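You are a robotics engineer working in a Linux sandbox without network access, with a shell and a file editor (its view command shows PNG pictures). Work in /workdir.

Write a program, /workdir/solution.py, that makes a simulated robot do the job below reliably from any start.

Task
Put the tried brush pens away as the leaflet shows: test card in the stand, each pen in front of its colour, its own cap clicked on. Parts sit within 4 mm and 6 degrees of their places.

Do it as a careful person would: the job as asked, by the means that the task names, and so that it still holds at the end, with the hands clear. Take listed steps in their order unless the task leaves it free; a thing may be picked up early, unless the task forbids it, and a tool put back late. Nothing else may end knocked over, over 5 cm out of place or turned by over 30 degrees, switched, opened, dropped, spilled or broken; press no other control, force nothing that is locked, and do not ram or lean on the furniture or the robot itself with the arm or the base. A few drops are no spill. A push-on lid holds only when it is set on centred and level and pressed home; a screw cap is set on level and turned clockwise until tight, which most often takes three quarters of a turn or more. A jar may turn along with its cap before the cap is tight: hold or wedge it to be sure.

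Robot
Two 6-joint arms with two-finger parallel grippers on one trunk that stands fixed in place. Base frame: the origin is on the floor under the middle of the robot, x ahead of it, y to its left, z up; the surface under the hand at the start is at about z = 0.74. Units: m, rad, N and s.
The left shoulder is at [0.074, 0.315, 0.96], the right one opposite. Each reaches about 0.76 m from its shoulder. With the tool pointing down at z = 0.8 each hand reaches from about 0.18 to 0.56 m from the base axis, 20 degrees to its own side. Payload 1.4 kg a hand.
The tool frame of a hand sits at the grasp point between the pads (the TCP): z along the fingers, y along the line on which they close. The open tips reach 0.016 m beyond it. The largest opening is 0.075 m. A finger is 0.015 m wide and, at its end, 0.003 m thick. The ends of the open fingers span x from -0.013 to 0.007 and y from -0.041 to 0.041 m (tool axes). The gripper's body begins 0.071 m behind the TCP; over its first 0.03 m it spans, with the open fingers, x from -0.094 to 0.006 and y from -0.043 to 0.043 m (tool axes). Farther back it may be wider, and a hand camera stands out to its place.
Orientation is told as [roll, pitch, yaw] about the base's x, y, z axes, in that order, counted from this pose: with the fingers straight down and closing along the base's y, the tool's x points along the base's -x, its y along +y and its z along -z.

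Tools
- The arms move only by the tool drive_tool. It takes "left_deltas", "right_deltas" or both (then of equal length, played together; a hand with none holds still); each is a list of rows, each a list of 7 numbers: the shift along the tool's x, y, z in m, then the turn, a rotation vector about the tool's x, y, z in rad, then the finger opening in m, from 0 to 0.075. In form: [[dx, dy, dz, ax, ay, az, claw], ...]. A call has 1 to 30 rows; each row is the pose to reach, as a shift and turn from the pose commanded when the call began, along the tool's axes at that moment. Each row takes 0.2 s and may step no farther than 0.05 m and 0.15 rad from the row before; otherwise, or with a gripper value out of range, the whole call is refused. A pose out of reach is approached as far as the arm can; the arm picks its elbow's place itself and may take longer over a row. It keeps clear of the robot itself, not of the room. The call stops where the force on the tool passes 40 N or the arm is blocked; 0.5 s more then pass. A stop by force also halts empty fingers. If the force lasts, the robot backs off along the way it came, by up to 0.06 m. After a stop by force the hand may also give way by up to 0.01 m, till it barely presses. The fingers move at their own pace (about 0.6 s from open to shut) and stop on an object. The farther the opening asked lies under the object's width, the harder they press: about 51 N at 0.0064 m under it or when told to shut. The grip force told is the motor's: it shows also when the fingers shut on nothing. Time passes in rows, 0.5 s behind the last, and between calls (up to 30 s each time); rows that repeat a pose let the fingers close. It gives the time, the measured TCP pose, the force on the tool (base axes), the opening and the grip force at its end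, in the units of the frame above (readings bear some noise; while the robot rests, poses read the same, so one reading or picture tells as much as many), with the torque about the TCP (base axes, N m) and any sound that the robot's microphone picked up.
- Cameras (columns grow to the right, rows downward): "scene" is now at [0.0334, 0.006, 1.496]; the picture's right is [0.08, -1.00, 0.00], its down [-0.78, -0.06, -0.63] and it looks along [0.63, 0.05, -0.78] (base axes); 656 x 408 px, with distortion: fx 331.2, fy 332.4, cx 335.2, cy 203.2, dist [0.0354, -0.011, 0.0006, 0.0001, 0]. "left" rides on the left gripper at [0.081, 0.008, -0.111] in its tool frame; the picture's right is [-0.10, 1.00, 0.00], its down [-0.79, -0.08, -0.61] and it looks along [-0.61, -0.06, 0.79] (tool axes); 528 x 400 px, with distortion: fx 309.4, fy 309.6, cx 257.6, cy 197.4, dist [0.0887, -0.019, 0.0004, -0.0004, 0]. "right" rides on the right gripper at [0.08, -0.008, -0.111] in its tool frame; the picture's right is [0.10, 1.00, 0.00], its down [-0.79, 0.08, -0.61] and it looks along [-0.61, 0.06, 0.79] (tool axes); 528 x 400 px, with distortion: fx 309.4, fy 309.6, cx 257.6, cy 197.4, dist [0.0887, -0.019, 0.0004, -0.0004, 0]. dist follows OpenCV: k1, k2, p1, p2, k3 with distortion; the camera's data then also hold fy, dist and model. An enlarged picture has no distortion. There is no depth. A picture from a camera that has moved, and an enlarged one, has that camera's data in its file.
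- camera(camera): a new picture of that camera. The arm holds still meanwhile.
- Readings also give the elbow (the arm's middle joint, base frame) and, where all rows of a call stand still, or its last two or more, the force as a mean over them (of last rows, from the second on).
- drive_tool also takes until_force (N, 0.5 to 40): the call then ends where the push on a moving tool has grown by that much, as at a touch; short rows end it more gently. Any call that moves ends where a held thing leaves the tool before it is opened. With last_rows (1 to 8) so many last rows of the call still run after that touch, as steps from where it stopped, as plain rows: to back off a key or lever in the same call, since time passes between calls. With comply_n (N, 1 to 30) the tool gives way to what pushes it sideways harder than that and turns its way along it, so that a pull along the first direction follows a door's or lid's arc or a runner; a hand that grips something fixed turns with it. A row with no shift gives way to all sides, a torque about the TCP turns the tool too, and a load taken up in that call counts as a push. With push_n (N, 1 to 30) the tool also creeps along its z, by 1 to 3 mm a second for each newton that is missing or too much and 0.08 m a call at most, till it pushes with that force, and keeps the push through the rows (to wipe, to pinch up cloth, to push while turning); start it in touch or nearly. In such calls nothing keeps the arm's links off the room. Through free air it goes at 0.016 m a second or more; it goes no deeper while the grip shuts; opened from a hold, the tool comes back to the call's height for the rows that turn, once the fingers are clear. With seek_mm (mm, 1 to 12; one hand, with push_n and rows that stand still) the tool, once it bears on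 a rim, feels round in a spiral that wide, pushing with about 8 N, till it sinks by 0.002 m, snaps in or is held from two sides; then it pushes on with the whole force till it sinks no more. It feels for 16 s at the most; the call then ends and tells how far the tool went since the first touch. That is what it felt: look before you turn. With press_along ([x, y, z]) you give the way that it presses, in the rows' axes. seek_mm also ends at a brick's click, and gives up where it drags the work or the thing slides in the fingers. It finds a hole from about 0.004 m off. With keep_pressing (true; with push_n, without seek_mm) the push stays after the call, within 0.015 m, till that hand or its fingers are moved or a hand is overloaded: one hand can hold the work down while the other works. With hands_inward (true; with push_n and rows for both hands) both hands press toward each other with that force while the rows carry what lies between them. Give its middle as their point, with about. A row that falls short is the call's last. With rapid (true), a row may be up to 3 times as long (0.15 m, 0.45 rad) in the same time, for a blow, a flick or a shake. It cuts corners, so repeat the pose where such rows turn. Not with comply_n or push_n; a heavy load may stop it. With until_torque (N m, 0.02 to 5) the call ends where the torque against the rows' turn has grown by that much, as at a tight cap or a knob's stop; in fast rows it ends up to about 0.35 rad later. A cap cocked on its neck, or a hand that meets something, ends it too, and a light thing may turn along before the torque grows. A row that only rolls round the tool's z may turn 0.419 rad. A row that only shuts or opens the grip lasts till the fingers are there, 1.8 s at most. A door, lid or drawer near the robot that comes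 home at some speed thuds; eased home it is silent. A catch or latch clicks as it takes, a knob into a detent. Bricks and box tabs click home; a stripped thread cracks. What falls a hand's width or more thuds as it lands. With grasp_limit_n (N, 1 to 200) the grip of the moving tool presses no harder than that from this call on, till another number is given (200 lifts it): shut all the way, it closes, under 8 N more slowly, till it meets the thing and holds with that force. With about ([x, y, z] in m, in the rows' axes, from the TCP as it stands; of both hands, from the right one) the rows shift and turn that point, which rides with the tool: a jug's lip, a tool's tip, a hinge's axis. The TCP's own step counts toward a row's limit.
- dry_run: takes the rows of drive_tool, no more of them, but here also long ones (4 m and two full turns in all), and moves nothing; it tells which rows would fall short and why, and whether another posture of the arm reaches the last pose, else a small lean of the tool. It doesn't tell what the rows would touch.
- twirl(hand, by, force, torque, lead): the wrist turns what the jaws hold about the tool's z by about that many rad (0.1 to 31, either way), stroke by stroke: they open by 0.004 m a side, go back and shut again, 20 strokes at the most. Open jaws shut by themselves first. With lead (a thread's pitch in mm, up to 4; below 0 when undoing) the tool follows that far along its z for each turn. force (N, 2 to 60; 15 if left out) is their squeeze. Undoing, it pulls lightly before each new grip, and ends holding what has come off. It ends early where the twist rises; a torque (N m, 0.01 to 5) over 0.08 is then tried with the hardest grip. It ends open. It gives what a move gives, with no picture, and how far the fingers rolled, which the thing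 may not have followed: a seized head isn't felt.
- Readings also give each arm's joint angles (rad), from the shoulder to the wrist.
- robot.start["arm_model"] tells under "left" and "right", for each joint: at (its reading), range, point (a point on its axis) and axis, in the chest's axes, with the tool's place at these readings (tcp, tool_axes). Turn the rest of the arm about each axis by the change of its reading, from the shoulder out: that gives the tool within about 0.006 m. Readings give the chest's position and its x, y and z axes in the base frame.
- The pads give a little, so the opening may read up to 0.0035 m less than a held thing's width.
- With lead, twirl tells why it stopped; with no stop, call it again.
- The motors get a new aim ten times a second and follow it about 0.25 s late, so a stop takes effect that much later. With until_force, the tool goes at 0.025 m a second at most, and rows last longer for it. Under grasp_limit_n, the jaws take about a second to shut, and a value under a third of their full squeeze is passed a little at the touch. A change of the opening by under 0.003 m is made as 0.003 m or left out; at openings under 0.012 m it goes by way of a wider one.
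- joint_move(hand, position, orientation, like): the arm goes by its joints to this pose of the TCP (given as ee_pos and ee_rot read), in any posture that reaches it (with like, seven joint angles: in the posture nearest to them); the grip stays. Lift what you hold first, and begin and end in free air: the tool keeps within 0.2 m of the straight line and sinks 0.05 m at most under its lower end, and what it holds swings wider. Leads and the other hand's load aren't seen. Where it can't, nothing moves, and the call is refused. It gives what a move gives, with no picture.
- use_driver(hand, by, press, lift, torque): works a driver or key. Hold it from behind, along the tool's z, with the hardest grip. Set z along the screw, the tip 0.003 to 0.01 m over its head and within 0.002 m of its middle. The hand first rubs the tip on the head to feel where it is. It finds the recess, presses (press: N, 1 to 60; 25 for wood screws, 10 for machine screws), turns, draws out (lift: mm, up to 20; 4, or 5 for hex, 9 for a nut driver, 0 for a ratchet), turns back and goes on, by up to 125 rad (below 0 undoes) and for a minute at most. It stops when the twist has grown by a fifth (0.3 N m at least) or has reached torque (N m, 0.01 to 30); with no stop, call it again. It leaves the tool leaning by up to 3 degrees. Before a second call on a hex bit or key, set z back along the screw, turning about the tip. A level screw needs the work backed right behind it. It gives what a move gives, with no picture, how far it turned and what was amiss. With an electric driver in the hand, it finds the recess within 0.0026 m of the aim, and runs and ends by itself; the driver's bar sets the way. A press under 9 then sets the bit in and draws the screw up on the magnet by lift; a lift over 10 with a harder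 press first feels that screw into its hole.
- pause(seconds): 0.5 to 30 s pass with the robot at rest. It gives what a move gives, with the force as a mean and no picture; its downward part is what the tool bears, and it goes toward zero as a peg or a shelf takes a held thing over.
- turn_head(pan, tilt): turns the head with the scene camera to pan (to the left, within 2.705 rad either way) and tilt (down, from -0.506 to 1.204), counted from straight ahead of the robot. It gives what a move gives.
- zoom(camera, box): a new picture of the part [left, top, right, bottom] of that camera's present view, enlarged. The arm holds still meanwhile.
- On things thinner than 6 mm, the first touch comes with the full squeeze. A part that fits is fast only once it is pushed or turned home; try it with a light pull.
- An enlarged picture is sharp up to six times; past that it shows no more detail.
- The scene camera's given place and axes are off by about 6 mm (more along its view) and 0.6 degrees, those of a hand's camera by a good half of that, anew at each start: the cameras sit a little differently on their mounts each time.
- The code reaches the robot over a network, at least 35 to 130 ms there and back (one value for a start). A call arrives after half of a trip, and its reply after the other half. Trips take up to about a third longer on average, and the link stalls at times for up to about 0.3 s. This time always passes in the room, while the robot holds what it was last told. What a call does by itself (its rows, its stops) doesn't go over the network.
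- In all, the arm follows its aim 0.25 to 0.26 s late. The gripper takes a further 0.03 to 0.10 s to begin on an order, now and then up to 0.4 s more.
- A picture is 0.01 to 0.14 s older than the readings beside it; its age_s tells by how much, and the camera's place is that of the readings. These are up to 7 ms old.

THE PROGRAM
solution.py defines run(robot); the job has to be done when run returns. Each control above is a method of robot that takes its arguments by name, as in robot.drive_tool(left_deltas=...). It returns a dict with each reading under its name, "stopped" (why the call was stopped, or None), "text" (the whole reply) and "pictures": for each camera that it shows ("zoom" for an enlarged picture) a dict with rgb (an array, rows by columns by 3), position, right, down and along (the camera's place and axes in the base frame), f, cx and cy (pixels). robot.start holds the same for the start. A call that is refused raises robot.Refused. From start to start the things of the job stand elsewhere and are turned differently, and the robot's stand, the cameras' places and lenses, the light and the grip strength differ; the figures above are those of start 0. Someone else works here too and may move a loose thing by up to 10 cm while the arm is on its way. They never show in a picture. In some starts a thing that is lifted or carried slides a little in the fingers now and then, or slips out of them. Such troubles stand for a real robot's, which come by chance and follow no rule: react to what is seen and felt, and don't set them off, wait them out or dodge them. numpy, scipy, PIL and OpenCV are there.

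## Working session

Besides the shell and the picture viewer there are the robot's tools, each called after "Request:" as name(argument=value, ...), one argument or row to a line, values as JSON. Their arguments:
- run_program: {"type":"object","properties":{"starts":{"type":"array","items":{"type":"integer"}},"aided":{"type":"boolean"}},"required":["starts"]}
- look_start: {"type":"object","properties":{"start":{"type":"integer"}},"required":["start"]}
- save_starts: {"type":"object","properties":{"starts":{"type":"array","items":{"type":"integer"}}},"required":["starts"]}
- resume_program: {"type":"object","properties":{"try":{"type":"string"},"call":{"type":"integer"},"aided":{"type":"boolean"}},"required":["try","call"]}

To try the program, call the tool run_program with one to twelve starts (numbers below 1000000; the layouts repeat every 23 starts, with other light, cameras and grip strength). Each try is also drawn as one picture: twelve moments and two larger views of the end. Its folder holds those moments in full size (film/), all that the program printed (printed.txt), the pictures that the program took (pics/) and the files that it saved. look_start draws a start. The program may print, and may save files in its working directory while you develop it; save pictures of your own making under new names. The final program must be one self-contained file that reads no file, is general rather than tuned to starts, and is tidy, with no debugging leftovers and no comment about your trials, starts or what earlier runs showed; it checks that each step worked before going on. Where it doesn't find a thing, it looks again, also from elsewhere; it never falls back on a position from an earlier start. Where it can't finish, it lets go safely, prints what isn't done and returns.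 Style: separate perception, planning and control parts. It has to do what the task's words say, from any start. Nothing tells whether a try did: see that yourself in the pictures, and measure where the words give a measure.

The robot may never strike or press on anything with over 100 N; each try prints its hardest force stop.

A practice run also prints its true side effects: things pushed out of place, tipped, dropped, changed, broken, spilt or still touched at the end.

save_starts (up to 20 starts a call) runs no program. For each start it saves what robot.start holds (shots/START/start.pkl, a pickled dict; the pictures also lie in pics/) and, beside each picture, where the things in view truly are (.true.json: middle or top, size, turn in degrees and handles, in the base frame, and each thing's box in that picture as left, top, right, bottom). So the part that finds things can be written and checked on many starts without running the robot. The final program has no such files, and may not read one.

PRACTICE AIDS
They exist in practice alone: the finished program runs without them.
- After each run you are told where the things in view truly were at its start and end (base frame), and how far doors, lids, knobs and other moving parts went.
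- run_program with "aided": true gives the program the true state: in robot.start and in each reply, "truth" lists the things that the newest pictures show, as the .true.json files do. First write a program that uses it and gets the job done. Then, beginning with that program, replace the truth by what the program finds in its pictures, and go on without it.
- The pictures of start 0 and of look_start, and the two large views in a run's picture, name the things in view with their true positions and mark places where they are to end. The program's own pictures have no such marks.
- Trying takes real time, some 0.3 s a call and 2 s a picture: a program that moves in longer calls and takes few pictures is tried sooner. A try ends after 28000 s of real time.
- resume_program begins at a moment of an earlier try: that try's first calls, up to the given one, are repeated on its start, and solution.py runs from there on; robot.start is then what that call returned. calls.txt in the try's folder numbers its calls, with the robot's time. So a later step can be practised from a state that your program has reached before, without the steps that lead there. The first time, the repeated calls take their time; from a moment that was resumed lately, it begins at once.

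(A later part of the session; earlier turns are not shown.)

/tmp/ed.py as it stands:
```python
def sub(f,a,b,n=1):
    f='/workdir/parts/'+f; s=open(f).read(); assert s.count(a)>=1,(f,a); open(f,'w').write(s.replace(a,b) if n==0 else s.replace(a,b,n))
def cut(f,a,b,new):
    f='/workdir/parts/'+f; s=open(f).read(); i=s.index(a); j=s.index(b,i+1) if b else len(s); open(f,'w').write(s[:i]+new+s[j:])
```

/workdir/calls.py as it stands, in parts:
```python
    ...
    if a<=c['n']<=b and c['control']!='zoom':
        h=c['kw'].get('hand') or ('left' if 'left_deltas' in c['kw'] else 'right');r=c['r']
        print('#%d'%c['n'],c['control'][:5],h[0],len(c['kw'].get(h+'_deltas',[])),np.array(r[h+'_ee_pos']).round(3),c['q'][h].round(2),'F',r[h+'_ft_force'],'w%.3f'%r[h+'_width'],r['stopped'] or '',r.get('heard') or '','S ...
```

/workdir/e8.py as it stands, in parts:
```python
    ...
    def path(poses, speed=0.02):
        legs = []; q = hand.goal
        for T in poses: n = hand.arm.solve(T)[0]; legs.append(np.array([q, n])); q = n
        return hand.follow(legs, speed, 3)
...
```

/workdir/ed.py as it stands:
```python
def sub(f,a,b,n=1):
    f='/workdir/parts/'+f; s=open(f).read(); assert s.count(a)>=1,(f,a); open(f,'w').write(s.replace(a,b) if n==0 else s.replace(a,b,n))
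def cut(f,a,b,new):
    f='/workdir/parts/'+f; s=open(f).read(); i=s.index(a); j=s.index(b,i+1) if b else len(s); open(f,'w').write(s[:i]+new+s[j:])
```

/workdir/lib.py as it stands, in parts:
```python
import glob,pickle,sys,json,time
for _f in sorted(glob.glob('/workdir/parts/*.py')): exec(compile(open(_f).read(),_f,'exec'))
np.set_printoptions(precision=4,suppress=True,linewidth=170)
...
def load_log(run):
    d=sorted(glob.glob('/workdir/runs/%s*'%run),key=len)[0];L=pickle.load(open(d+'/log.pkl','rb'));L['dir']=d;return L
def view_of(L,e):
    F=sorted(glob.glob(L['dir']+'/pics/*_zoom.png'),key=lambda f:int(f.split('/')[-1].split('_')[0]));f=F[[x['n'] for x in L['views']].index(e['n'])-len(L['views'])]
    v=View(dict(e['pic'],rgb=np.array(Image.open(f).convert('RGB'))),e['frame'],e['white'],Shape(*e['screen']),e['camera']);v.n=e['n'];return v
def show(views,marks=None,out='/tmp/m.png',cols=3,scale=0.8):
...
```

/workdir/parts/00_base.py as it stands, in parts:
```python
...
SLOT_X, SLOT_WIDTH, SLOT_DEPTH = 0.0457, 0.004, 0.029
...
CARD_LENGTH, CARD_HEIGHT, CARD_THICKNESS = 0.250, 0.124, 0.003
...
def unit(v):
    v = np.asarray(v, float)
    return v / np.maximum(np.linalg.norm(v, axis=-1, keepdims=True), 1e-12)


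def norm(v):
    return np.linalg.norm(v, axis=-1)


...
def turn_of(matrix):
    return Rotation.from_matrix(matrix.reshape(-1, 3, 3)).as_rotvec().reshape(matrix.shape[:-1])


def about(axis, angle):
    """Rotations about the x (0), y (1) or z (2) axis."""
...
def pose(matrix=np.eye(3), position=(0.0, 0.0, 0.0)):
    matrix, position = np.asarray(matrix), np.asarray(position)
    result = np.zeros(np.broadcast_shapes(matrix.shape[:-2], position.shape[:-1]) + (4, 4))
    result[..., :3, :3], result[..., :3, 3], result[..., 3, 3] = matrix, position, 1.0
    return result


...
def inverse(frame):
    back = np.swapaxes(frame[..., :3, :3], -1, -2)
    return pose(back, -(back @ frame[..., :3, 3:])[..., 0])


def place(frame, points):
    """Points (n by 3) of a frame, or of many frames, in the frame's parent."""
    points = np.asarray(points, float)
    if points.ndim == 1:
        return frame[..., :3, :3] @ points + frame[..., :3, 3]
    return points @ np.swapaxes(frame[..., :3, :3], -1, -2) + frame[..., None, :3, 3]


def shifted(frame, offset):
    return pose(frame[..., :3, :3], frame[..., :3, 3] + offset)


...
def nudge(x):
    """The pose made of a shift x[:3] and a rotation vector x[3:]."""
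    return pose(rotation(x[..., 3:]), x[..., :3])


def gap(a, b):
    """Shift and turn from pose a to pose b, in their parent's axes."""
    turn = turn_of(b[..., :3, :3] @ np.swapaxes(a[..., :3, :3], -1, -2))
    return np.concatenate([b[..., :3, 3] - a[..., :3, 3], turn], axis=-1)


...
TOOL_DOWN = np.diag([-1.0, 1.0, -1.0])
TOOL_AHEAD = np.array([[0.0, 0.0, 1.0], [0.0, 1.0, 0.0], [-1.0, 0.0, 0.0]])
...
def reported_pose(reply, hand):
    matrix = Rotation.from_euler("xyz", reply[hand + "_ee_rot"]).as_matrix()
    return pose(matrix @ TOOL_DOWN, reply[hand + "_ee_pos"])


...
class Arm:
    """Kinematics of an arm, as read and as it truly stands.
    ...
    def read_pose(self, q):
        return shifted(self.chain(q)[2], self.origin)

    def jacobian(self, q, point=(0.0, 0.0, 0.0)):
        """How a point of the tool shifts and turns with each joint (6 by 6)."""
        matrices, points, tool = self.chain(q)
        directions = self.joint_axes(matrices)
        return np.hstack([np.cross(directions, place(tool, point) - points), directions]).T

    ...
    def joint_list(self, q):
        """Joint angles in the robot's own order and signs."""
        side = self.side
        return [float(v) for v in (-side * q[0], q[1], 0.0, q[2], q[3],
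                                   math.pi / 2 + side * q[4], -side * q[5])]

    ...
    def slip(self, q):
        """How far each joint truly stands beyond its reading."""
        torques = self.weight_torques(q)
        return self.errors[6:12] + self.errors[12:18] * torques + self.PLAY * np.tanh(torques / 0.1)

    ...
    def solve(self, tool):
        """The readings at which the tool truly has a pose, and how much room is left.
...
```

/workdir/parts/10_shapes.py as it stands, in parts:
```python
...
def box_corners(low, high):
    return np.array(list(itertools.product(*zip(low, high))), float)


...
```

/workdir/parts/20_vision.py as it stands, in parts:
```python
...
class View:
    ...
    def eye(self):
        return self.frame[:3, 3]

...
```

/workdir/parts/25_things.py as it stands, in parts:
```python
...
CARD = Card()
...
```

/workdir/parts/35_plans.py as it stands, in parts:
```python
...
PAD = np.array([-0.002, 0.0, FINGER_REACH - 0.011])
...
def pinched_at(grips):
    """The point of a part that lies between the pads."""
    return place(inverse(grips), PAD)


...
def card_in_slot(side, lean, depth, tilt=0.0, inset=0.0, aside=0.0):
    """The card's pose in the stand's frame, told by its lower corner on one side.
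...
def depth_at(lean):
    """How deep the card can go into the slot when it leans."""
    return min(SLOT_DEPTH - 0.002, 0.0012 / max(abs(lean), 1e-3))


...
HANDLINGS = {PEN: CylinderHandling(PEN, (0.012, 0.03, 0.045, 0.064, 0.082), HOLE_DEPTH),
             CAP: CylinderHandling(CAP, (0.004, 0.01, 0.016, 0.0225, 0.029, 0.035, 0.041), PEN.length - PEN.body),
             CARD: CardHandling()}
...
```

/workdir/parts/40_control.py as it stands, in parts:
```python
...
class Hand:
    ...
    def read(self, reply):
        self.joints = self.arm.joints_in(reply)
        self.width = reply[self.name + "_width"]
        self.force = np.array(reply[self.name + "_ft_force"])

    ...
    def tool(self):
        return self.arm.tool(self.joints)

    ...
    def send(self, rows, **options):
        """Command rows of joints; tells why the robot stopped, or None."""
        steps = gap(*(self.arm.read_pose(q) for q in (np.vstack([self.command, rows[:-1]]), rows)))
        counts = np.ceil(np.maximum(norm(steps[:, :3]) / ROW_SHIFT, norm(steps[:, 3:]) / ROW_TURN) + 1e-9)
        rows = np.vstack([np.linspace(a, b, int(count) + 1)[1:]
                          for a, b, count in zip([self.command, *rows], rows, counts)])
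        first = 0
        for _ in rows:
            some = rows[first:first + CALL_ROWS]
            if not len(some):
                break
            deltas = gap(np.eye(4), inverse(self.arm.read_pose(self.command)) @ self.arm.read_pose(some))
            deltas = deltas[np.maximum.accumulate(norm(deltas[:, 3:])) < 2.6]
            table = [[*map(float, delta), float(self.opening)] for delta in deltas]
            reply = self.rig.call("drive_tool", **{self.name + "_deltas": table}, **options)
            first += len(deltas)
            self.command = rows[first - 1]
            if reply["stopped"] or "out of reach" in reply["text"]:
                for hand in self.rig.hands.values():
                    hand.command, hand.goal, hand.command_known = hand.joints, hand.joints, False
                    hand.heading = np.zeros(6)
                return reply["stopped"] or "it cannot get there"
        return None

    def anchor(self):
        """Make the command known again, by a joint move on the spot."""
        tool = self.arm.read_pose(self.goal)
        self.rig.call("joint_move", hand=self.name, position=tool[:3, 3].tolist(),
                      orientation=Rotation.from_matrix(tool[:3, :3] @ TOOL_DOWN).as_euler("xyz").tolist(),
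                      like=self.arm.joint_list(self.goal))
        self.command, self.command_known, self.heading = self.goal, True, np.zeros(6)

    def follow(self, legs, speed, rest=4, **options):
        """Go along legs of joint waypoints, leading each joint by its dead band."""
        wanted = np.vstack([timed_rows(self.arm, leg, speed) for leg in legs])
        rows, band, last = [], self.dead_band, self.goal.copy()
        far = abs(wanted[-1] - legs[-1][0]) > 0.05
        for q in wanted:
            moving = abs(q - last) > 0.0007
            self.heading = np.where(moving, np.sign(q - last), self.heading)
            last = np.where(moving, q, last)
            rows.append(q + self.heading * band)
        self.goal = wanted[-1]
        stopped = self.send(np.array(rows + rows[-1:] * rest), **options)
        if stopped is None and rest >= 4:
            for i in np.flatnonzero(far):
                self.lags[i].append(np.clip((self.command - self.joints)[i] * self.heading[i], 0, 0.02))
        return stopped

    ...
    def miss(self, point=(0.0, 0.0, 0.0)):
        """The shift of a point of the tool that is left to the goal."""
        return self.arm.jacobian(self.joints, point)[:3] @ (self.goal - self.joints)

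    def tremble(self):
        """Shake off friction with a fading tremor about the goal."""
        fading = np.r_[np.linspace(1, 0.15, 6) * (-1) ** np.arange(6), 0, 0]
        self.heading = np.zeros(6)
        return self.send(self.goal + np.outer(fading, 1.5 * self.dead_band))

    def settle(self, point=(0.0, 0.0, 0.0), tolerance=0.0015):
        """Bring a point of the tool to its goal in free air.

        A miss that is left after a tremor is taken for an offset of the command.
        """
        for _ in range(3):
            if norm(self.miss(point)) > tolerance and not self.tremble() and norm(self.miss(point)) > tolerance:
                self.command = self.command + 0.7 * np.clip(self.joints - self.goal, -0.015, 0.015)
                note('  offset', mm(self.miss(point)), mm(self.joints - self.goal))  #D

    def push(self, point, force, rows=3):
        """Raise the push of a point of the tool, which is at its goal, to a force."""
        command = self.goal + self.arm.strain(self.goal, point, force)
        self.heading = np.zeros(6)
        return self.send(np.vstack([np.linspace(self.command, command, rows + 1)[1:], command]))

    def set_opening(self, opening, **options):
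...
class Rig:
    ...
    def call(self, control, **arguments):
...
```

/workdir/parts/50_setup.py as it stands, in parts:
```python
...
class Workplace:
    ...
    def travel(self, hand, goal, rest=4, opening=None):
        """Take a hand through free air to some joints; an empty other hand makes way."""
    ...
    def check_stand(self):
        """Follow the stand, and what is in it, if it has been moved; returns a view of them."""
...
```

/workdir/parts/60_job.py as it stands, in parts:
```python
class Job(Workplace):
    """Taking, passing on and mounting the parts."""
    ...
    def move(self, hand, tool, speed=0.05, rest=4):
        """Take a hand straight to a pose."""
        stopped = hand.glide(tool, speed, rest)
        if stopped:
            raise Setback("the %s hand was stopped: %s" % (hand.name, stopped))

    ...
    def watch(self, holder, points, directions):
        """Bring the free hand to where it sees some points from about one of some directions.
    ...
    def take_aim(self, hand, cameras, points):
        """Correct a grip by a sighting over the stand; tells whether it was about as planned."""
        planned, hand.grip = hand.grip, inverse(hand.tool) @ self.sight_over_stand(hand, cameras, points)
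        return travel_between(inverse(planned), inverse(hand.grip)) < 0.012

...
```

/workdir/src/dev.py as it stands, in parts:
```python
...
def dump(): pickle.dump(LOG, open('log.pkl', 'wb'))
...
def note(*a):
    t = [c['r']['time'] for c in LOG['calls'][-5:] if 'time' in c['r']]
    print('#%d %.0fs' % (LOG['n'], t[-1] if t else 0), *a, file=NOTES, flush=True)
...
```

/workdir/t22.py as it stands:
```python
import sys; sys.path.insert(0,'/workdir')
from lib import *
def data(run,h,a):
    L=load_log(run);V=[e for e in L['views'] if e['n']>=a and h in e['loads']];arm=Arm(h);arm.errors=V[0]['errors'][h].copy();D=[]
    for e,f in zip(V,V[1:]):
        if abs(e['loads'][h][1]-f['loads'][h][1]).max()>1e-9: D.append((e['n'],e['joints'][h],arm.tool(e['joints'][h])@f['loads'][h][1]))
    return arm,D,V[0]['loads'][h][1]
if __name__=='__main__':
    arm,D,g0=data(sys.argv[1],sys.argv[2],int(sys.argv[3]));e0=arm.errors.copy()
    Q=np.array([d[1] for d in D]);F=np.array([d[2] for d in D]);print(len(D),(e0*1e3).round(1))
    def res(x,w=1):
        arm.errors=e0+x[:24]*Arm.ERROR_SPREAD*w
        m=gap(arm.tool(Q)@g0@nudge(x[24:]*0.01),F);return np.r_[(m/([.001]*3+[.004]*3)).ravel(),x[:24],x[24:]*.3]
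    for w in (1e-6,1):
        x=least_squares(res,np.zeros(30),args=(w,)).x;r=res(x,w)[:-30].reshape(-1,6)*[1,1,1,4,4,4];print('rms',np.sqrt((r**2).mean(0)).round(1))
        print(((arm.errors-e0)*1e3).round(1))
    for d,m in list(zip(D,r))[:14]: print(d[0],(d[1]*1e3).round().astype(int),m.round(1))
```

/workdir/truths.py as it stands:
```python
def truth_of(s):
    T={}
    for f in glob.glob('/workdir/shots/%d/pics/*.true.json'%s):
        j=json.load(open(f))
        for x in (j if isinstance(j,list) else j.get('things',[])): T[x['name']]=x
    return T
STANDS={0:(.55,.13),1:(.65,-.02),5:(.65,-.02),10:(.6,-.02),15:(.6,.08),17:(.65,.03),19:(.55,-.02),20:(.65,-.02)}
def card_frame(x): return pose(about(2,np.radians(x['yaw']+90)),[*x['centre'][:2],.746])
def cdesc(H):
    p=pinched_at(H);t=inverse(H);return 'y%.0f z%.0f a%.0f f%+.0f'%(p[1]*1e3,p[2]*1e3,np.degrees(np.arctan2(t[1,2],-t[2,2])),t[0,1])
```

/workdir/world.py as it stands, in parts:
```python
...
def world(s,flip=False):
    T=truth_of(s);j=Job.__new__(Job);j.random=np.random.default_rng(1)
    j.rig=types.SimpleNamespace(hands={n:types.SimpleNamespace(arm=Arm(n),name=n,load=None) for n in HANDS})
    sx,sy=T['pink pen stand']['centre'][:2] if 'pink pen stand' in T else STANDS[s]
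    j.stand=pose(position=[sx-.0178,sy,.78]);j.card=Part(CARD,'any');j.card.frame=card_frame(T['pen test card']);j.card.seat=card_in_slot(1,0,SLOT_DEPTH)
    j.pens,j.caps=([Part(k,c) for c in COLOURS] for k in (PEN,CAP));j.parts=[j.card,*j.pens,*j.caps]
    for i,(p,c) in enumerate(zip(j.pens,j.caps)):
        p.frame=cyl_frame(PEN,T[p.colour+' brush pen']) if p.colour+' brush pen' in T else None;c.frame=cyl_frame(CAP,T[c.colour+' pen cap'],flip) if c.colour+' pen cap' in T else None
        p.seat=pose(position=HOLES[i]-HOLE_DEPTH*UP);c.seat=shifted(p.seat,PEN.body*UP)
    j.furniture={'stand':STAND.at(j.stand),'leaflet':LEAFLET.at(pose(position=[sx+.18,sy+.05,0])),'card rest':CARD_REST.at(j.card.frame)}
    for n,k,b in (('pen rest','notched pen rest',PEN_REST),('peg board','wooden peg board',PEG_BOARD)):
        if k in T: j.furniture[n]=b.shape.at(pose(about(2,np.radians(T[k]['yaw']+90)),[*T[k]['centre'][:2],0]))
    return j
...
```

```bash
cd /workdir && cat > /tmp/a.py <<'EOF'
import sys; sys.path.insert(0,'/workdir')
from lib import *
L=load_log('022_start250');h='left';arm=Arm(h)
for c in L['calls']:
    if 138<=c['n']<=170 and c['control']=='drive_tool' and 'left_deltas' in c['kw']:
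        r=c['r'];q=c['q'][h];s=[s for s in L['sends'] if s['n']==c['n']]
        print(c['n'],len(c['kw']['left_deltas']),r['time'],(q*1e3).round().astype(int),(gap(arm.read_pose(q),reported_pose(r,h))*1e3).round(1)[:3], ((q-s[0]['rows'][-1])*1e3).round().astype(int) if s else '',r['left_width'])
print([c['r']['text'] for c in L['calls'] if c['n']==154][0][:600])
for e in L['views']:
    if e['n'] in(142,143,155,156,167,168): print(e['n'],e['camera'],[ (x['name'][:9],x['centre'],x['yaw']) for x in e['truth'] if x['name'] in('pen test card','pink pen stand')])
V=[view_of(L,e) for e in L['views'] if e['n'] in (142,143,155,156,167,168)]
show(V[::2]+V[1::2],scale=0.7)
EOF
OMP_NUM_THREADS=1 python3 /tmp/a.py
```

```text
139 12 329.0 [ -126  1333   565   295 -1452   802] [-0.1 -0.2  0.1] [ 1 -4 18 -3  4 13] 0.0021
141 9 331.5 [ -119  1294   733  -103 -1480   543] [-0.1  0.1 -0.1] [ 1  6 -9 31  4 25] 0.0021
144 11 334.7 [ -101  1375   614  -148 -1475   463] [-0. -0.  0.] [  1  -1 -10  14 -10   6] 0.0021
145 8 337.0 [ -103  1368   649  -170 -1473   458] [-0.   0.2  0.1] [  0  -7  24 -13  -1  -8] 0.0021
146 8 339.4 [ -102  1372   620  -133 -1473   487] [ 0.1 -0.  -0.1] [ 1 -3 -6 24  0 21] 0.0021
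147 8 341.6 [ -103  1379   628  -157 -1473   468] [-0.1  0.   0.1] [0 4 3 1 0 1] 0.0021
148 30 348.3 [ -105  1389   621  -173 -1470   471] [-0.1 -0.   0. ]  0.0021
149 4 349.7 [ -105  1389   621  -173 -1470   471] [-0.1 -0.   0. ] [ -1  -5 -15   9  -5  15] 0.0021
152 12 353.0 [ -105  1333   670  -140 -1469   497] [ 0.1 -0.  -0. ] [  1  16 -32  37  -7  14] 0.0021
154 14 356.6 [ -131  1396   332   623 -1386   958] [ 0.  -0.2  0. ] [  1   1   0 -12  -6 -17] 0.0021
157 8 359.1 [ -149  1389   340   612 -1384   971] [-0.   0.  -0.1] [ 2 -6  7 -9 -5 -7] 0.0021
158 8 361.3 [ -149  1424   257   668 -1383   970] [-0.2 -0.2  0. ] [  0  31 -76  43   5   2] 0.0021
159 8 363.6 [ -147  1421   264   661 -1384   969] [ 0.1 -0.   0. ] [  2  28 -69  36   3   1] 0.0021
160 8 365.8 [ -150  1390   319   651 -1384   993] [-0.1  0.1 -0.2] [ -2  -3 -14  26   3  26] 0.0021
161 28 372.0 [ -151  1359   425   546 -1388   965] [0.  0.1 0.1] [ -1 -25  26 -27  -9 -12] 0.0021
164 12 375.3 [ -154  1276   531   503 -1389   941] [0.1 0.1 0.1] [  1  -9  18 -15 -11  -6] 0.0021
166 12 378.5 [ -129  1265   754   -56 -1456   586] [ 0. -0.  0.] [ -1  -6  27 -88   5 -66] 0.0021
169 12 381.9 [ -102  1390   544    65 -1466   609] [0.  0.1 0.1] [ -2  -6  24 -59  -3 -37] 0.0021
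170 8 384.1 [ -103  1376   557    31 -1465   599] [ 0.2  0.1 -0. ] [ -1 -19  37 -88  -8 -58] 0.0021
time: 356.6
left_ee_pos: [0.6473, 0.0641, 0.9105]
left_ee_rot: [0.96, -1.344, -2.541]
left_ft_force: [1.5, -1.2, -0.5]
left_mean force: [1.5, -0.45, -0.19]
left_torque: [0.0, 0.04, -0.04]
left_width: 0.0021
left_finger_force: 58.3
left_joint angles: [0.131, 1.396, 0.0, 0.332, 0.623, 0.185, -0.958]
left_elbow: [0.3379, 0.2629, 1.006]
right_ee_pos: [0.4732, -0.1418, 0.9663]
right_ee_rot: [0.472, -0.67, 0.106]
right_ft_force: [-0.4, -1.1, 0.2]
right_mean force: [-0.05, 0.11, -0.26]
right_torque: [0.04, -0.03, 0.01]
right_width: 0.0231
right_finger_force: 0.1
right_joint angles: [0.209, 0.218, 0.0
142 scene [('pen test ', [0.649, -0.029, 0.859], -92.0), ('pink pen ', [0.649, -0.02, 0.76], -90.0)]
143 right [('pen test ', [0.649, -0.029, 0.859], -92.0), ('pink pen ', [0.649, -0.02, 0.76], -90.0)]
155 scene [('pen test ', [0.669, -0.007, 0.85], -88.0), ('pink pen ', [0.649, -0.02, 0.76], -90.0)]
156 right [('pen test ', [0.669, -0.007, 0.85], -88.0), ('pink pen ', [0.649, -0.02, 0.76], -90.0)]
167 scene [('pen test ', [0.646, -0.036, 0.862], -92.0), ('pink pen ', [0.649, -0.02, 0.76], -90.0)]
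168 right [('pen test ', [0.646, -0.036, 0.862], -92.0), ('pink pen ', [0.649, -0.02, 0.76], -90.0)]
```

View /tmp/m.png

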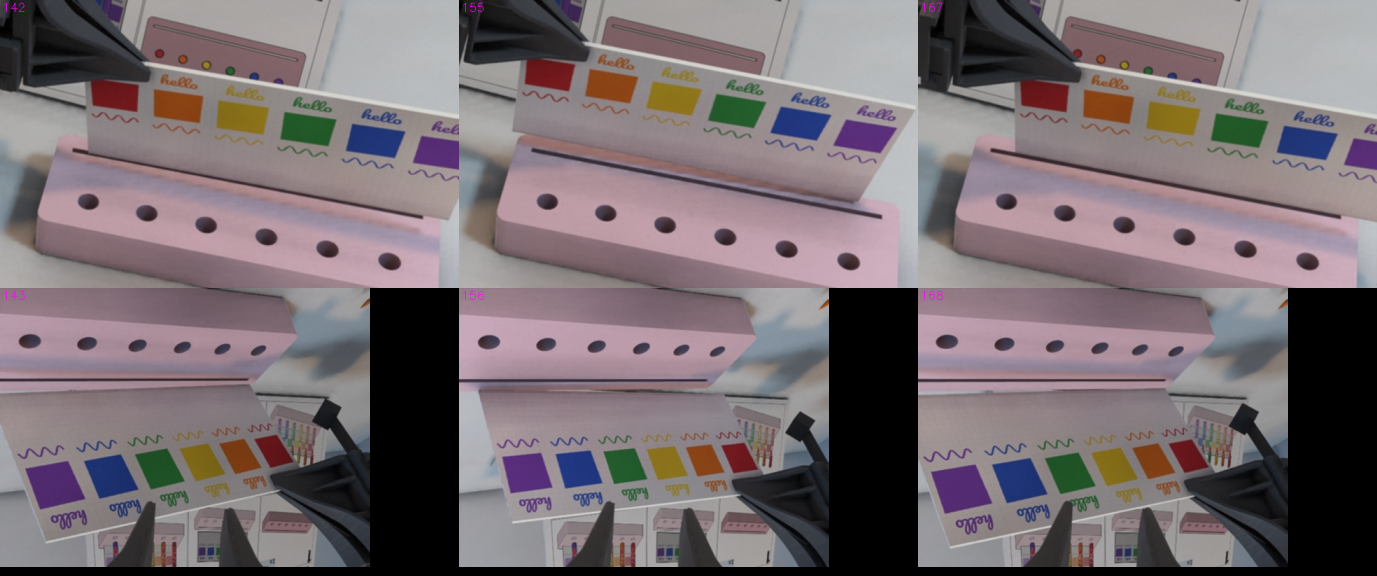

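```bash
cd /workdir && cat > t23.py <<'EOF'
from t22 import *
def states(L,h,j,b):
    out={};l=None
    C={c['n']:c for c in L['calls']}
    for s in L['sends']:
        if s['hand']!=h: continue
        for v in list(s['rows'][:,j])+[s['q'][j]]:
            l=v if l is None else np.clip(l,v-b,v+b)
        out[s['n']]=l-s['q'][j]
    return out
def at(S,n): return S[max(k for k in S if k<=n)]
for run,h in [a.split(':') for a in sys.argv[1:]]:
    L=load_log(run);a=[int(l.split()[0][1:]) for l in open(L['dir']+'/notes.txt') if ' mount ' in l][0]
    arm,D,g0=data(run,h,a);e0=arm.errors.copy();Q=np.array([d[1] for d in D]);F=np.array([d[2] for d in D]);o=[]
    for b in (0,.002,.004,.006,.008,.010,.012,.015):
        S=states(L,h,0,b);Q2=Q.copy();Q2[:,0]+=[at(S,d[0]) for d in D]
        def res(x): return (gap(arm.tool(Q2)@g0@nudge(x*0.01),F)/([.001]*3+[.004]*3)).ravel()
        r=res(least_squares(res,np.zeros(6)).x).reshape(-1,6)
        o.append('%.0f: %.1f'%(b*1e3,np.sqrt((r[:,:3]**2).sum(1).mean())))
    print(run,h,len(D),' | '.join(o))
EOF
OMP_NUM_THREADS=1 python3 t23.py 022_start250:left 022_start247:right 022_start231:right 022_start233:right 022_start235:left
```

```text
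022_start250 left 39 0: 8.1 | 2: 7.7 | 4: 7.3 | 6: 6.9 | 8: 6.9 | 10: 6.8 | 12: 6.8 | 15: 6.9
022_start247 right 37 0: 2.3 | 2: 2.2 | 4: 2.3 | 6: 2.9 | 8: 3.8 | 10: 4.7 | 12: 5.7 | 15: 6.7
022_start231 right 46 0: 5.8 | 2: 5.8 | 4: 6.0 | 6: 6.6 | 8: 7.3 | 10: 8.0 | 12: 8.6 | 15: 8.8
022_start233 right 33 0: 7.4 | 2: 7.2 | 4: 7.4 | 6: 7.8 | 8: 8.5 | 10: 9.3 | 12: 10.0 | 15: 9.7
022_start235 left 48 0: 2.7 | 2: 2.6 | 4: 2.8 | 6: 3.5 | 8: 4.2 | 10: 5.1 | 12: 5.7 | 15: 6.0
```

```bash
cd /workdir && cat > t24.py <<'EOF'
from t22 import *
for run,h in [a.split(':') for a in sys.argv[1:]]:
    L=load_log(run);a=[int(l.split()[0][1:]) for l in open(L['dir']+'/notes.txt') if ' mount ' in l][0]
    arm,D,g0=data(run,h,a);Q=np.array([d[1] for d in D]);F=np.array([d[2] for d in D])
    P=pose(position=pinched_at(g0)*[0,1,1])
    R=gap(arm.tool(Q)@g0@P,F@P)*1e3;R-=R.mean(0);X=(Q-Q.mean(0))*1e3
    print(run,h,'sd q',X.std(0).round(),'sd R',R.std(0).round(1))
    B=np.linalg.lstsq(X,R,rcond=None)[0];print(' after linear',(R-X@B).std(0).round(1))
    u,s,vt=np.linalg.svd(R*[1,1,1,.4,.4,.4],full_matrices=False);print(' pca',(s/len(R)**.5).round(1),(vt[0]/[1,1,1,.4,.4,.4]).round(2),(vt[1]/[1,1,1,.4,.4,.4]).round(2))
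    print(' corr',[round(np.corrcoef(u[:,0],X[:,j])[0,1],2) for j in range(6)])
    print(' J',np.round(arm.jacobian(Q.mean(0),PAD).T[:3],2).tolist())
    print(' u0',[(d[0],round(float(v*s[0]))) for d,v in zip(D,u[:,0])][:26])
EOF
OMP_NUM_THREADS=1 python3 t24.py 022_start250:left 022_start231:right 022_start233:right 2>&1 | sed 's/np.float64//g'
```

```text
022_start250 left sd q [ 20. 154. 282. 411. 126. 434.] sd R [ 4.6  5.6  2.1  6.   3.8 10.1]
 after linear [0.7 1.  0.4 4.7 2.1 2.7]
 pca [8.5 2.5 1.4 1.  0.5 0.4] [ 0.54  0.66 -0.23 -0.06  0.21  1.15] [ 0.1  -0.1  -0.18 -2.33  0.58 -0.41]
 corr [(-0.16), (0.43), (-0.69), (0.81), (-0.09), (0.66)]
 J [[0.24, 0.6, -0.0, 0.0, 0.0, 1.0], [-0.06, 0.01, -0.6, 0.12, 0.99, 0.0], [-0.12, 0.01, -0.35, 0.12, 0.99, 0.0]]
 u0 [(122, -14), (127, -7), (135, -2), (138, 9), (143, -7), (151, 0), (156, 17), (163, 11), (168, -11), (176, 5), (181, -5), (188, 1), (193, -7), (200, 1), (205, 15), (210, 11), (214, 0), (219, -13), (225, 0), (230, -7), (238, -4), (241, 2), (246, -10), (254, -5), (258, 4), (263, 13)]
022_start231 right sd q [ 25. 144. 235. 270. 117. 422.] sd R [ 0.8  1.8  1.1 34.7  2.  11.2]
 after linear [ 0.6  1.4  0.6 16.2  1.5  6.8]
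 pca [14.6  1.7  1.2  0.9  0.8  0.4] [-0.01 -0.06  0.05  2.38 -0.05  0.74] [-0.22  0.88 -0.07 -0.16  0.26  1.  ]
 corr [(0.6), (-0.11), (-0.0), (-0.08), (-0.54), (0.28)]
 J [[-0.18, 0.57, 0.0, 0.0, 0.0, 1.0], [-0.06, -0.0, -0.56, -0.04, 1.0, 0.0], [-0.16, -0.01, -0.32, -0.04, 1.0, 0.0]]
 u0 [(112, 31), (118, 30), (126, 27), (129, 23), (132, 20), (137, 19), (145, 12), (149, 13), (154, 12), (162, 14), (167, 14), (172, 9), (176, 8), (181, 8), (188, 5), (191, 6), (196, 5), (202, 4), (207, 4), (213, 14), (217, -1), (222, 0), (230, -1), (234, -2), (239, -3), (247, -6)]
022_start233 right sd q [  8. 172. 223. 382. 104. 360.] sd R [ 2.6  1.7  1.6 39.7  2.6  7.8]
 after linear [ 0.4  0.8  0.7 17.2  1.   2.4]
 pca [16.2  3.1  1.5  1.1  0.7  0.5] [-0.06  0.05 -0.05  2.45  0.01  0.42] [ 0.75 -0.38  0.39  0.32 -0.65 -0.58]
 corr [(0.3), (0.01), (-0.28), (0.64), (-0.24), (-0.56)]
 J [[-0.24, 0.61, 0.0, 0.0, 0.0, 1.0], [-0.04, -0.0, -0.61, -0.12, 0.99, 0.0], [-0.11, -0.01, -0.36, -0.12, 0.99, 0.0]]
 u0 [(135, -7), (140, -5), (148, -9), (151, -6), (156, -6), (161, -6), (165, -5), (170, -3), (175, -4), (182, -5), (187, -6), (195, -7), (200, -7), (206, -8), (211, -7), (216, -7), (223, -9), (228, -10), (235, -10), (240, -11), (248, -11), (253, -10), (258, -11), (266, -12), (271, -12), (279, -13)]
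```

```bash
cd /workdir && cat > t25.py <<'EOF'
from t22 import *
def tool_x(arm,Q,P):
    q=Q+arm.slip(Q)+P[36:42]*Q+P[42:48]*np.sin(2*Q)+P[48:54]*np.cos(2*Q)-[0,0,math.pi/2,0,0,0];T=arm.base
    for i,a in enumerate(arm.JOINT_AXES): T=T@pose(position=arm.LINKS[i])@nudge(P[6*i:6*i+6])@pose(about(a,q[:,i]))
    return T@pose(TOOL_AHEAD,arm.FLANGE)
NAMES=['%d%s'%(i,c) for i in range(6) for c in ('x','y','z','rx','ry','rz')]+['%s%d'%(k,i) for k in('gain','sin','cos') for i in range(6)]
if __name__=='__main__':
  for run,h in [a.split(':') for a in sys.argv[1:]]:
    L=load_log(run);a=[int(l.split()[0][1:]) for l in open(L['dir']+'/notes.txt') if ' mount ' in l][0]
    arm,D,g0=data(run,h,a);D=D[1:];Q=np.array([d[1] for d in D]);F=np.array([d[2] for d in D]);Pn=pose(position=pinched_at(g0)*[0,1,1])
    def res(x,idx):
        P=np.zeros(54);P[idx]=x[6:];m=gap(np.eye(4),inverse(tool_x(arm,Q,P)@g0@Pn@nudge(x[:6]))@F@Pn)
        return np.r_[(m/[.001,.0015,.0015,.1,.003,.003]).ravel(),x[6:]/.05]
    chosen=[]
    for k in range(3):
        R=[]
        for i in range(54):
            if i in chosen: continue
            s=least_squares(res,np.zeros(7+k),args=(chosen+[i],));R.append((2*s.cost/len(Q)/5,i,s.x[6:]))
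        R.sort(key=lambda r:r[0]);print(run,[(NAMES[i],round(c,1),(x*1e3).round().tolist()) for c,i,x in R[:4]],'worst %.1f'%R[-1][0]);chosen.append(R[0][1])
EOF
OMP_NUM_THREADS=1 python3 t25.py 022_start250:left 022_start233:right 022_start235:left 022_start247:right 2>&1 | sed 's/np.float64//g'
```

```text
022_start250 [('3rx', (4.9), [94.0]), ('3ry', (5.8), [-133.0]), ('2rz', (6.1), [-142.0]), ('4rx', (6.4), [-43.0])] worst 9.0
022_start250 [('2rx', (2.5), [111.0, -145.0]), ('2rz', (2.7), [88.0, -122.0]), ('cos0', (3.3), [108.0, 104.0]), ('1rz', (3.3), [102.0, 103.0])] worst 4.9
022_start250 [('2rz', (1.4), [102.0, -114.0, -89.0]), ('2x', (1.8), [99.0, -141.0, -31.0]), ('gain2', (1.9), [108.0, -221.0, 43.0]), ('sin2', (2.0), [113.0, -204.0, 41.0])] worst 2.5
022_start233 [('3ry', (1.1), [71.0]), ('3rx', (1.2), [44.0]), ('4z', (1.4), [-8.0]), ('5z', (1.4), [-8.0])] worst 2.3
022_start233 [('cos2', (0.8), [64.0, 13.0]), ('gain2', (0.8), [71.0, -21.0]), ('1rz', (0.8), [77.0, -38.0]), ('0rz', (0.8), [77.0, -38.0])] worst 1.1
022_start233 [('2x', (0.7), [65.0, 12.0, 13.0]), ('1z', (0.7), [64.0, 13.0, -17.0]), ('0z', (0.7), [64.0, 13.0, -17.0]), ('sin1', (0.7), [60.0, 15.0, 16.0])] worst 0.8
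022_start235 [('sin0', (0.6), [-71.0]), ('gain0', (0.6), [-112.0]), ('gain1', (0.6), [-17.0]), ('0ry', (0.6), [-26.0])] worst 0.7
022_start235 [('cos1', (0.6), [-62.0, 11.0]), ('gain1', (0.6), [-55.0, -12.0]), ('2z', (0.6), [-66.0, -12.0]), ('2rz', (0.6), [-76.0, -15.0])] worst 0.6
022_start235 [('0x', (0.6), [-67.0, 11.0, 28.0]), ('2rz', (0.6), [-66.0, 9.0, -11.0]), ('2z', (0.6), [-61.0, 8.0, -8.0]), ('2ry', (0.6), [-51.0, 10.0, -12.0])] worst 0.6
022_start247 [('2x', (0.5), [-17.0]), ('2rx', (0.5), [37.0]), ('gain1', (0.5), [-20.0]), ('cos1', (0.5), [24.0])] worst 0.6
022_start247 [('2rx', (0.4), [-15.0, 33.0]), ('cos5', (0.4), [-17.0, -8.0]), ('gain5', (0.4), [-17.0, -15.0]), ('1rz', (0.4), [-17.0, -24.0])] worst 0.5
022_start247 [('0z', (0.4), [-30.0, 35.0, -25.0]), ('1z', (0.4), [-30.0, 35.0, -25.0]), ('cos2', (0.4), [-12.0, 59.0, -9.0]), ('cos1', (0.4), [-7.0, 37.0, 18.0])] worst 0.4
```

```bash
cd /workdir && cat > t26.py <<'EOF'
from t22 import *
exec(open('t23.py').read().split('for run,h')[0])
for run,h in [a.split(':') for a in sys.argv[1:]]:
    L=load_log(run);a=[int(l.split()[0][1:]) for l in open(L['dir']+'/notes.txt') if ' mount ' in l][0]
    arm,D,g0=data(run,h,a);D=D[1:];Q=np.array([d[1] for d in D]);F=np.array([d[2] for d in D]);Pn=pose(position=pinched_at(g0)*[0,1,1])
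    def res(x,Q2): return (gap(np.eye(4),inverse(arm.tool(Q2)@g0@Pn@nudge(x[:6]))@F@Pn)/[.001,.0015,.0015,.1,.003,.003])
    for j in range(6):
        o=[]
        for b in (0,.002,.004,.006,.008,.012,.016,.024):
            S=states(L,h,j,b);Q2=Q.copy();Q2[:,j]+=[at(S,d[0]) for d in D]
            s=least_squares(lambda x:res(x,Q2).ravel(),np.zeros(6));o.append('%.1f'%(2*s.cost/len(Q)/5))
        print(run,j,*o)
    # free yaw per sighting
    s=least_squares(lambda x:np.r_[res(x,Q+np.outer(x[6:],np.eye(6)[0])).ravel(),x[6:]/.05],np.zeros(6+len(Q)));print('free yaw',round(2*s.cost/len(Q)/4,1))
    for d,v in list(zip(D,s.x[6:]))[:20]: print(d[0],(d[1]*1e3).round().astype(int),round(v*1e3,1))
EOF
OMP_NUM_THREADS=1 python3 t26.py 022_start250:left
```

```text
022_start250 0 9.0 8.2 7.3 6.6 6.3 5.9 6.2 11.4
022_start250 1 9.0 9.3 9.6 10.0 10.4 12.5 14.7 19.9
022_start250 2 9.0 9.2 9.7 10.4 11.1 13.2 16.1 23.1
022_start250 3 9.0 9.2 9.5 10.0 10.7 12.1 13.7 17.9
022_start250 4 9.0 8.7 8.7 9.0 9.4 11.0 13.2 18.8
022_start250 5 9.0 9.1 9.4 9.8 10.3 11.0 11.7 14.1
free yaw 1.8
127 [ -100  1351   721  -408 -1465   278] 39.1
135 [ -107  1408   661  -391 -1472   289] 45.9
138 [ -125  1414   456   319 -1447   801] 60.9
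143 [ -119  1294   733  -103 -1480   543] 39.1
151 [ -105  1389   621  -173 -1470   471] 49.0
156 [ -131  1396   332   623 -1386   958] 70.0
163 [ -151  1359   425   546 -1388   965] 62.6
168 [ -129  1265   754   -56 -1456   586] 33.0
176 [ -102  1398   564    44 -1445   672] 54.1
181 [ -119  1345   759  -564 -1471   159] 42.8
188 [ -109  1441   626  -534 -1476   190] 49.9
193 [ -115  1330   747  -354 -1469   337] 38.6
200 [ -105  1407   634  -342 -1458   340] 49.5
205 [ -131  1381   358   569 -1396   931] 67.3
210 [ -146  1374   431   501 -1395   925] 61.9
214 [ -131  1347   616    91 -1450   703] 47.7
219 [ -118  1269   768   -89 -1440   574] 31.1
225 [ -104  1376   593    12 -1447   616] 48.4
230 [ -117  1330   789  -567 -1465   176] 39.4
238 [ -106  1421   670  -525 -1468   171] 43.2
```

```bash
cd /workdir && cat > /tmp/a.py <<'EOF'
import sys; sys.path.insert(0,'/workdir')
from lib import *
L=load_log('022_start250');h='left';arm=Arm(h);C={c['n']:c for c in L['calls']}
for e in L['views']:
    if e['camera']=='scene' and e['n'] in (126,134,137,142,150,155,162,167,175,180,204,218):
        x=[x for x in e['truth'] if x['name']=='pen test card'][0]
        r=[C[k]['r'] for k in range(e['n']-3,e['n']+1) if h+'_ft_force' in C[k]['r']][-1]
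        T=reported_pose(r,h);arm.errors=e['errors'][h];M=arm.tool(e['joints'][h])
        print(e['n'],T[:3,3],T[:3,2].round(3),'model',M[:3,3],M[:3,2].round(3),'card',x['centre'],x['yaw'],r['left_joint angles'][2])
print(L['calls'][150]['r'].keys())
EOF
OMP_NUM_THREADS=1 python3 /tmp/a.py; python3 - <<'EOF'
import pickle,glob
s=pickle.load(open(sorted(glob.glob('/workdir/shots/*/start.pkl'))[0],'rb'))
for j in s['arm_model']['left']['joints'] if isinstance(s['arm_model']['left'],dict) and 'joints' in s['arm_model']['left'] else [s['arm_model']['left']]: print(j)
EOF
```

```text
126 [0.6613 0.0746 0.9006] [ 0.005 -1.    -0.01 ] model [0.6553 0.0778 0.9066] [ 0.003 -1.    -0.013] card [0.664, -0.02, 0.859] -90.0 0.0
134 [0.6613 0.0704 0.8854] [-0.008 -1.    -0.011] model [0.6557 0.0739 0.8912] [-0.01  -1.    -0.014] card [0.665, -0.02, 0.841] -91.0 0.0
137 [0.6524 0.0633 0.8884] [-0.024 -0.997 -0.071] model [0.6493 0.0662 0.8939] [-0.021 -0.997 -0.074] card [0.665, -0.018, 0.836] -90.0 0.0
142 [0.6484 0.0652 0.9041] [-0.033 -0.999 -0.032] model [0.6439 0.0683 0.91  ] [-0.032 -0.999 -0.035] card [0.649, -0.029, 0.859] -92.0 0.0
150 [0.6626 0.072  0.891 ] [-0.007 -1.    -0.026] model [0.658  0.0753 0.8969] [-0.007 -1.    -0.03 ] card [0.671, -0.016, 0.846] -90.0 0.0
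155 [0.6473 0.0641 0.9105] [ 0.002 -0.992 -0.129] model [0.645  0.0671 0.9161] [ 0.007 -0.991 -0.131] card [0.669, -0.007, 0.85] -88.0 0.0
162 [0.6438 0.0524 0.9078] [-0.018 -0.992 -0.125] model [0.6413 0.0551 0.9132] [-0.012 -0.992 -0.127] card [0.662, -0.024, 0.85] -90.0 0.0
167 [0.6469 0.0603 0.9083] [-0.022 -0.999 -0.044] model [0.6425 0.0634 0.9142] [-0.021 -0.999 -0.047] card [0.646, -0.036, 0.862] -92.0 0.0
175 [0.6662 0.0757 0.8844] [ 0.011 -0.999 -0.053] model [0.662  0.079  0.8905] [ 0.014 -0.998 -0.055] card [0.682, -0.007, 0.835] -89.0 0.0
180 [0.6539 0.0629 0.906 ] [-0.02  -1.     0.003] model [0.6472 0.0663 0.9116] [-0.024 -1.    -0.001] card [0.654, -0.03, 0.865] -91.0 0.0
204 [0.6492 0.0631 0.9158] [ 0.001 -0.993 -0.116] model [0.6467 0.0662 0.9212] [ 0.005 -0.993 -0.119] card [0.671, -0.01, 0.857] -89.0 0.0
218 [0.6517 0.0669 0.9037] [ 0.004 -0.999 -0.048] model [0.6475 0.0699 0.9097] [ 0.005 -0.999 -0.05 ] card [0.653, -0.03, 0.857] -91.0 0.0
dict_keys(['stopped', 'text', '1.99 times; it has an f, cx and cy of its own', 'truth'])
{'at': [-0.81681, 0.05986, 0.0, 1.80746, 1.27043, 1.57603, -0.80669], 'range': [[-2.58309, 3.01942], [-1.53589, 2.05949], [0.0, 0.0], [0.03491, 3.05433], [-1.53589, 1.53589], [0.03491, 3.10669], [-2.05949, 2.05949]], 'point': [[0.06, 0.3, -0.0409], [0.0737, 0.3146, 0.0], [0.0737, 0.3146, 0.0], [0.0845, 0.3261, 0.2635], [0.2569, 0.5097, 0.2493], [0.2841, 0.5387, 0.1754], [0.257, 0.5101, 0.14]], 'axis': [[0.0, 0.0, -1.0], [-0.729, 0.6845, 0.0], [0.0, 0.0, 0.0], [-0.729, 0.6845, 0.0], [-0.729, 0.6845, 0.0], [0.6845, 0.729, 0.0037], [0.0013, -0.0063, 1.0]], 'slides': [False, False, False, False, False, False, False], 'tcp': [0.2129, 0.5105, 0.0091], 'tool_axes': [[-0.9999, -0.0102, 0.0012], [-0.0102, 0.9999, 0.0063], [-0.0013, 0.0063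, -1.0]]}
```

```bash
cd /workdir && grep -h " stand " runs/022_start247/notes.txt | cut -d' ' -f1,4- | tr '\n' ' '; echo; python3 - <<'EOF'
import pickle
L=pickle.load(open('/workdir/runs/022_start247/log.pkl','rb'))
print([(e['n'],x['centre']) for e in L['views'] for x in e['truth'] if x['name']=='pink pen stand'][::12])
EOF
grep -n STANDS truths.py | cut -c1-600; for s in 230 237 248 249 251; do echo == $s; awk '/mount /{f=1} f{print} /DONE card True/{exit}' runs/021_start$s/notes.txt | grep -v "sight\|seen\|close_in\|stand \[ *-*0\. *-*0\. " | cut -d' ' -f3- | cut -c1-110 | tr '\n' ';'; echo; done
```

```text
#50 [-0.1 -0.  -0.4] #51 [0.  0.  0.1] #73 [-0.   0.  -0.1] #130 [-0.  -0.   0.2] #143 [-0.  -0.  -0.1] #154 [-0.  0.  0.] #167 [0.  0.  0.1] #180 [-0.  -0.  -0.3] #193 [-0.  -0.   0.2] #210 [-0.4 -0.2 -3. ] #224 [0. 0. 0.] #237 [ 0.  -0.   0.3] #248 [-0.  0.  0.] #265 [ 0. -0. -0.] #278 [-0. -0.  0.] #291 [-0.  0.  0.] #302 [0. 0. 0.] #319 [-0.4 -0.  -1.9] #329 [ 0.7 -0.2 -5.8] 
[(10, [0.6, 0.03, 0.76]), (45, [0.6, 0.03, 0.76]), (115, [0.6, 0.03, 0.76]), (146, [0.6, 0.03, 0.76]), (178, [0.6, 0.03, 0.76]), (208, [0.6, 0.03, 0.76]), (235, [0.6, 0.03, 0.76]), (263, [0.6, 0.03, 0.76]), (293, [0.6, 0.03, 0.76]), (321, [0.6, 0.029, 0.76])]
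7:STANDS={0:(.55,.13),1:(.65,-.02),5:(.65,-.02),10:(.6,-.02),15:(.6,.08),17:(.65,.03),19:(.55,-.02),20:(.65,-.02)}
== 230
mount right 0.34 y-112 z87 a44.3 f-1;  depths 6 [ 9.8 -5. ] [-3.2 -0.3 -2.3];  depths 6 [ 6.5 10.5] [-5.9 -1.4 -1. ];  through [0.578, 0.129, 0.813] 0 [-4.8 -0.6  0.5];DONE card True ([0.578, 0.129, 0.813], 0);
== 237
mount right 0.30 y-112 z52 a59.7 f-1;  depths 3 [  6.3 -10.7] [-3.6  1.4 -0.9];  depths 3 [11.4 13.6] [ 3.6 -0.7 -1.2];  through [0.58, -0.069, 0.813] 2 [-3.3  0.8  0.1];DONE card True ([0.58, -0.069, 0.813], 2);
== 248
mount right 0.00 y-110 z80 a43.8 f-1;  depths -0 [ 8.8 -5.3] [-5.5 -0.7  0. ];  depths -0 [10.7 11.3] [-1.4  0.5  0.9];DONE card True ([0.579, 0.08, 0.813], 1);
== 249
mount right 0.11 y-92 z115 a70.6 f-1;  depths 3 [ 8.6 -4.9] [-3.5  0.7 -0.2];  depths 3 [9.7 9.9] [ 1.7 -0.6  0. ];  through [0.579, -0.069, 0.813] 1 [-3.9  0.5 -0.1];DONE card True ([0.579, -0.069, 0.813], 1);
== 251
mount right 0.00 y-114 z115 a70.5 f-1;  depths 0 [ 8.2 -7.8] [-5.2  1.7 -0.2];  depths 0 [5.3 7.3] [-2.   1.5  0. ];DONE card True ([0.576, 0.031, 0.813], 2);
```

```bash
cd /workdir && cat > /tmp/e.py <<'EOF'
from ed import *
cut('40_control.py', '''    def tremble(self''', '''    def push(self''', '''    def settle(self, point=(0.0, 0.0, 0.0), tolerance=0.0015):
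        """Shake off friction with a fading tremor, if a point of the tool is not at its goal."""
        if norm(self.miss(point)) > tolerance:
            fading = np.r_[np.linspace(1, 0.15, 6) * (-1) ** np.arange(6), 0, 0]
            self.heading = np.zeros(6)
            self.send(self.goal + np.outer(fading, 1.5 * self.dead_band))

    def sway(self, point, shifts, speed=0.03):
        """Lead a point of the tool through some shifts from its goal, mostly by the soft wrist."""
        slopes = self.arm.jacobian(self.goal, point)[:3]
        yielding = slopes / Arm.STIFFNESS
        stops = self.goal + np.vstack([np.zeros(3), shifts]) @ np.linalg.solve(yielding @ slopes.T, yielding)
        stops = np.clip(stops, np.minimum(Arm.LOW + 0.015, self.goal), np.maximum(Arm.HIGH - 0.015, self.goal))
        return self.follow(list(zip(stops, stops[1:])), speed)

''')
cut('40_control.py', '''        self.rig.call("joint_move"''', '''    def follow(self''', '''        orientation = Rotation.from_matrix(tool[:3, :3] @ TOOL_DOWN).as_euler("xyz")
        with contextlib.suppress(Setback):
            self.rig.call("joint_move", hand=self.name, position=tool[:3, 3].tolist(),
                          orientation=orientation.tolist(), like=self.arm.joint_list(self.goal))
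            self.command, self.command_known, self.heading = self.goal, True, np.zeros(6)

''')
EOF
PYTHONPATH=. python3 /tmp/e.py; cat > /tmp/a.py <<'EOF'
exec(open('/workdir/world.py').read())
print({s:(truth_of(s)['pink pen stand']['centre'][:2] if 'pink pen stand' in truth_of(s) else ('?',STANDS[s])) for s in range(23)})
EOF
python3 /tmp/a.py; sed -i 's/17:(.65,.03)/17:(.6,.03)/' truths.py; cat > e14.py <<'EOF'
class Done(Exception): pass
def slot_in(self, hand, tool):
    card, handling = hand.load, HANDLINGS[CARD]
    side = 1.0 if pinched_at(hand.grip)[1] >= 0 else -1.0
    lean = -turn_of((inverse(self.stand) @ tool @ hand.grip)[:3, :3])[1]
    self.travel(hand, hand.arm.solve(self.stand @ card_in_slot(side, lean, -0.012, 0.026, 0.002) @ inverse(hand.grip))[0])
    points = place(self.stand, box_corners([0, -0.06 * side, 0], [SLOT_X, side * CARD_LENGTH / 2, 0.115]))
    cameras = self.watch(hand, points, [self.stand[:3, :3] @ unit([-0.55, -0.75 * side, 0.35])])
    cameras.remove(hand.name)
    D = depth_at(lean)
    V = dict(F=(1.5, 0.002, ((4, .5), (-10, 2), (9, 3), (-11, 4.5), (0, 5))),
             G=(1.5, 0.003, ((6, 0), (-14, 1.5), (13, 2.5), (-14, 3.5), (8, 4), (0, 5))))
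    for name in 'FG' * 5:
        tilt, inset, sweeps = V[name]; tilt = math.radians(tilt)
        corners = np.outer([side, -side], [0, CARD_LENGTH / 2, 0]); tilted = (tilt, inset); deep = min(0.7 * D, 0.006)
        def at(*a): return self.stand @ card_in_slot(side, lean, *a) @ inverse(hand.grip)
        def where(): return place(inverse(self.stand) @ hand.tool @ hand.grip, corners)
        def rep(c): return '(%.1f %.1f y%.1f x%.1f/%.1f)' % (*(-c[:, 2] * 1e3), (side * c[0, 1] - 0.125) * 1e3, *((c[:, 0] - SLOT_X) * 1e3))
        log = []; ok = False
        try:
            hand.anchor()
            self.move(hand, at(-0.012, *tilted), 0.03)
            for k in range(4):
                before = place(hand.grip, corners[0])
                self.take_aim(hand, cameras, points)
                self.move(hand, at(-0.007, *tilted), 0.03)
                if norm(place(hand.grip, corners[0]) - before) < 0.003: break
            log.append('a%d' % k); log.append(rep(where()))
            self.move(hand, at(-0.003, *tilted), 0.02, rest=0)
            log.append(hand.sway(place(hand.grip, corners[0]), [self.stand[:3, :3] @ [x / 1e3, 0, -0.003 - d / 1e3] for x, d in sweeps]) or '')
            for press in (0.0005, 0.0015, 0.0025, 0):
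                self.check_stand()
                self.take_aim(hand, cameras, points); c = where(); depths = -c[:, 2]
                log.append(rep(c))
                if depths[0] < 0.0008 or depths[1] > 0.0008 or not press: break
                self.move(hand, [at(deep, 0.8 * tilt, -press), at(deep, -0.008, 0.0005 - press)], 0.02)
                hand.settle(tolerance=0)
            ok = depths.min() > 0.0008 and abs(c[:, 0] - SLOT_X).max() < 0.003
        except Setback as e: log.append(str(e)[:50])
        note('TRY', name, '%.0f' % np.degrees(lean), 'OK' if ok else '--', *log)
        try:
            self.move(hand, shifted(hand.tool, 0.016 * (hand.tool @ hand.grip)[:3, 2] - [0.001, 0, 0]), 0.03)
        except Setback as e: note('LIFT', str(e)[:50])
    raise Done
Job.slot_in = slot_in
_run = run
def run(robot):
    try: _run(robot)
    except Done: pass
    except Exception: print(traceback.format_exc()[-400:]); note(traceback.format_exc()[-900:])
    finally: dump()
EOF
./build.sh e14.py 9000
```

```text
{0: ('?', (0.55, 0.13)), 1: ('?', (0.65, -0.02)), 2: [0.6, -0.07], 3: [0.65, 0.03], 4: [0.55, -0.02], 5: ('?', (0.65, -0.02)), 6: [0.6, 0.13], 7: [0.55, -0.07], 8: [0.55, 0.03], 9: [0.6, 0.08], 10: ('?', (0.6, -0.02)), 11: [0.6, 0.03], 12: [0.55, 0.03], 13: [0.55, -0.07], 14: [0.55, 0.03], 15: ('?', (0.6, 0.08)), 16: [0.55, -0.02], 17: ('?', (0.65, 0.03)), 18: [0.55, 0.08], 19: ('?', (0.55, -0.02)), 20: ('?', (0.65, -0.02)), 21: [0.55, 0.03], 22: [0.6, -0.02]}
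```

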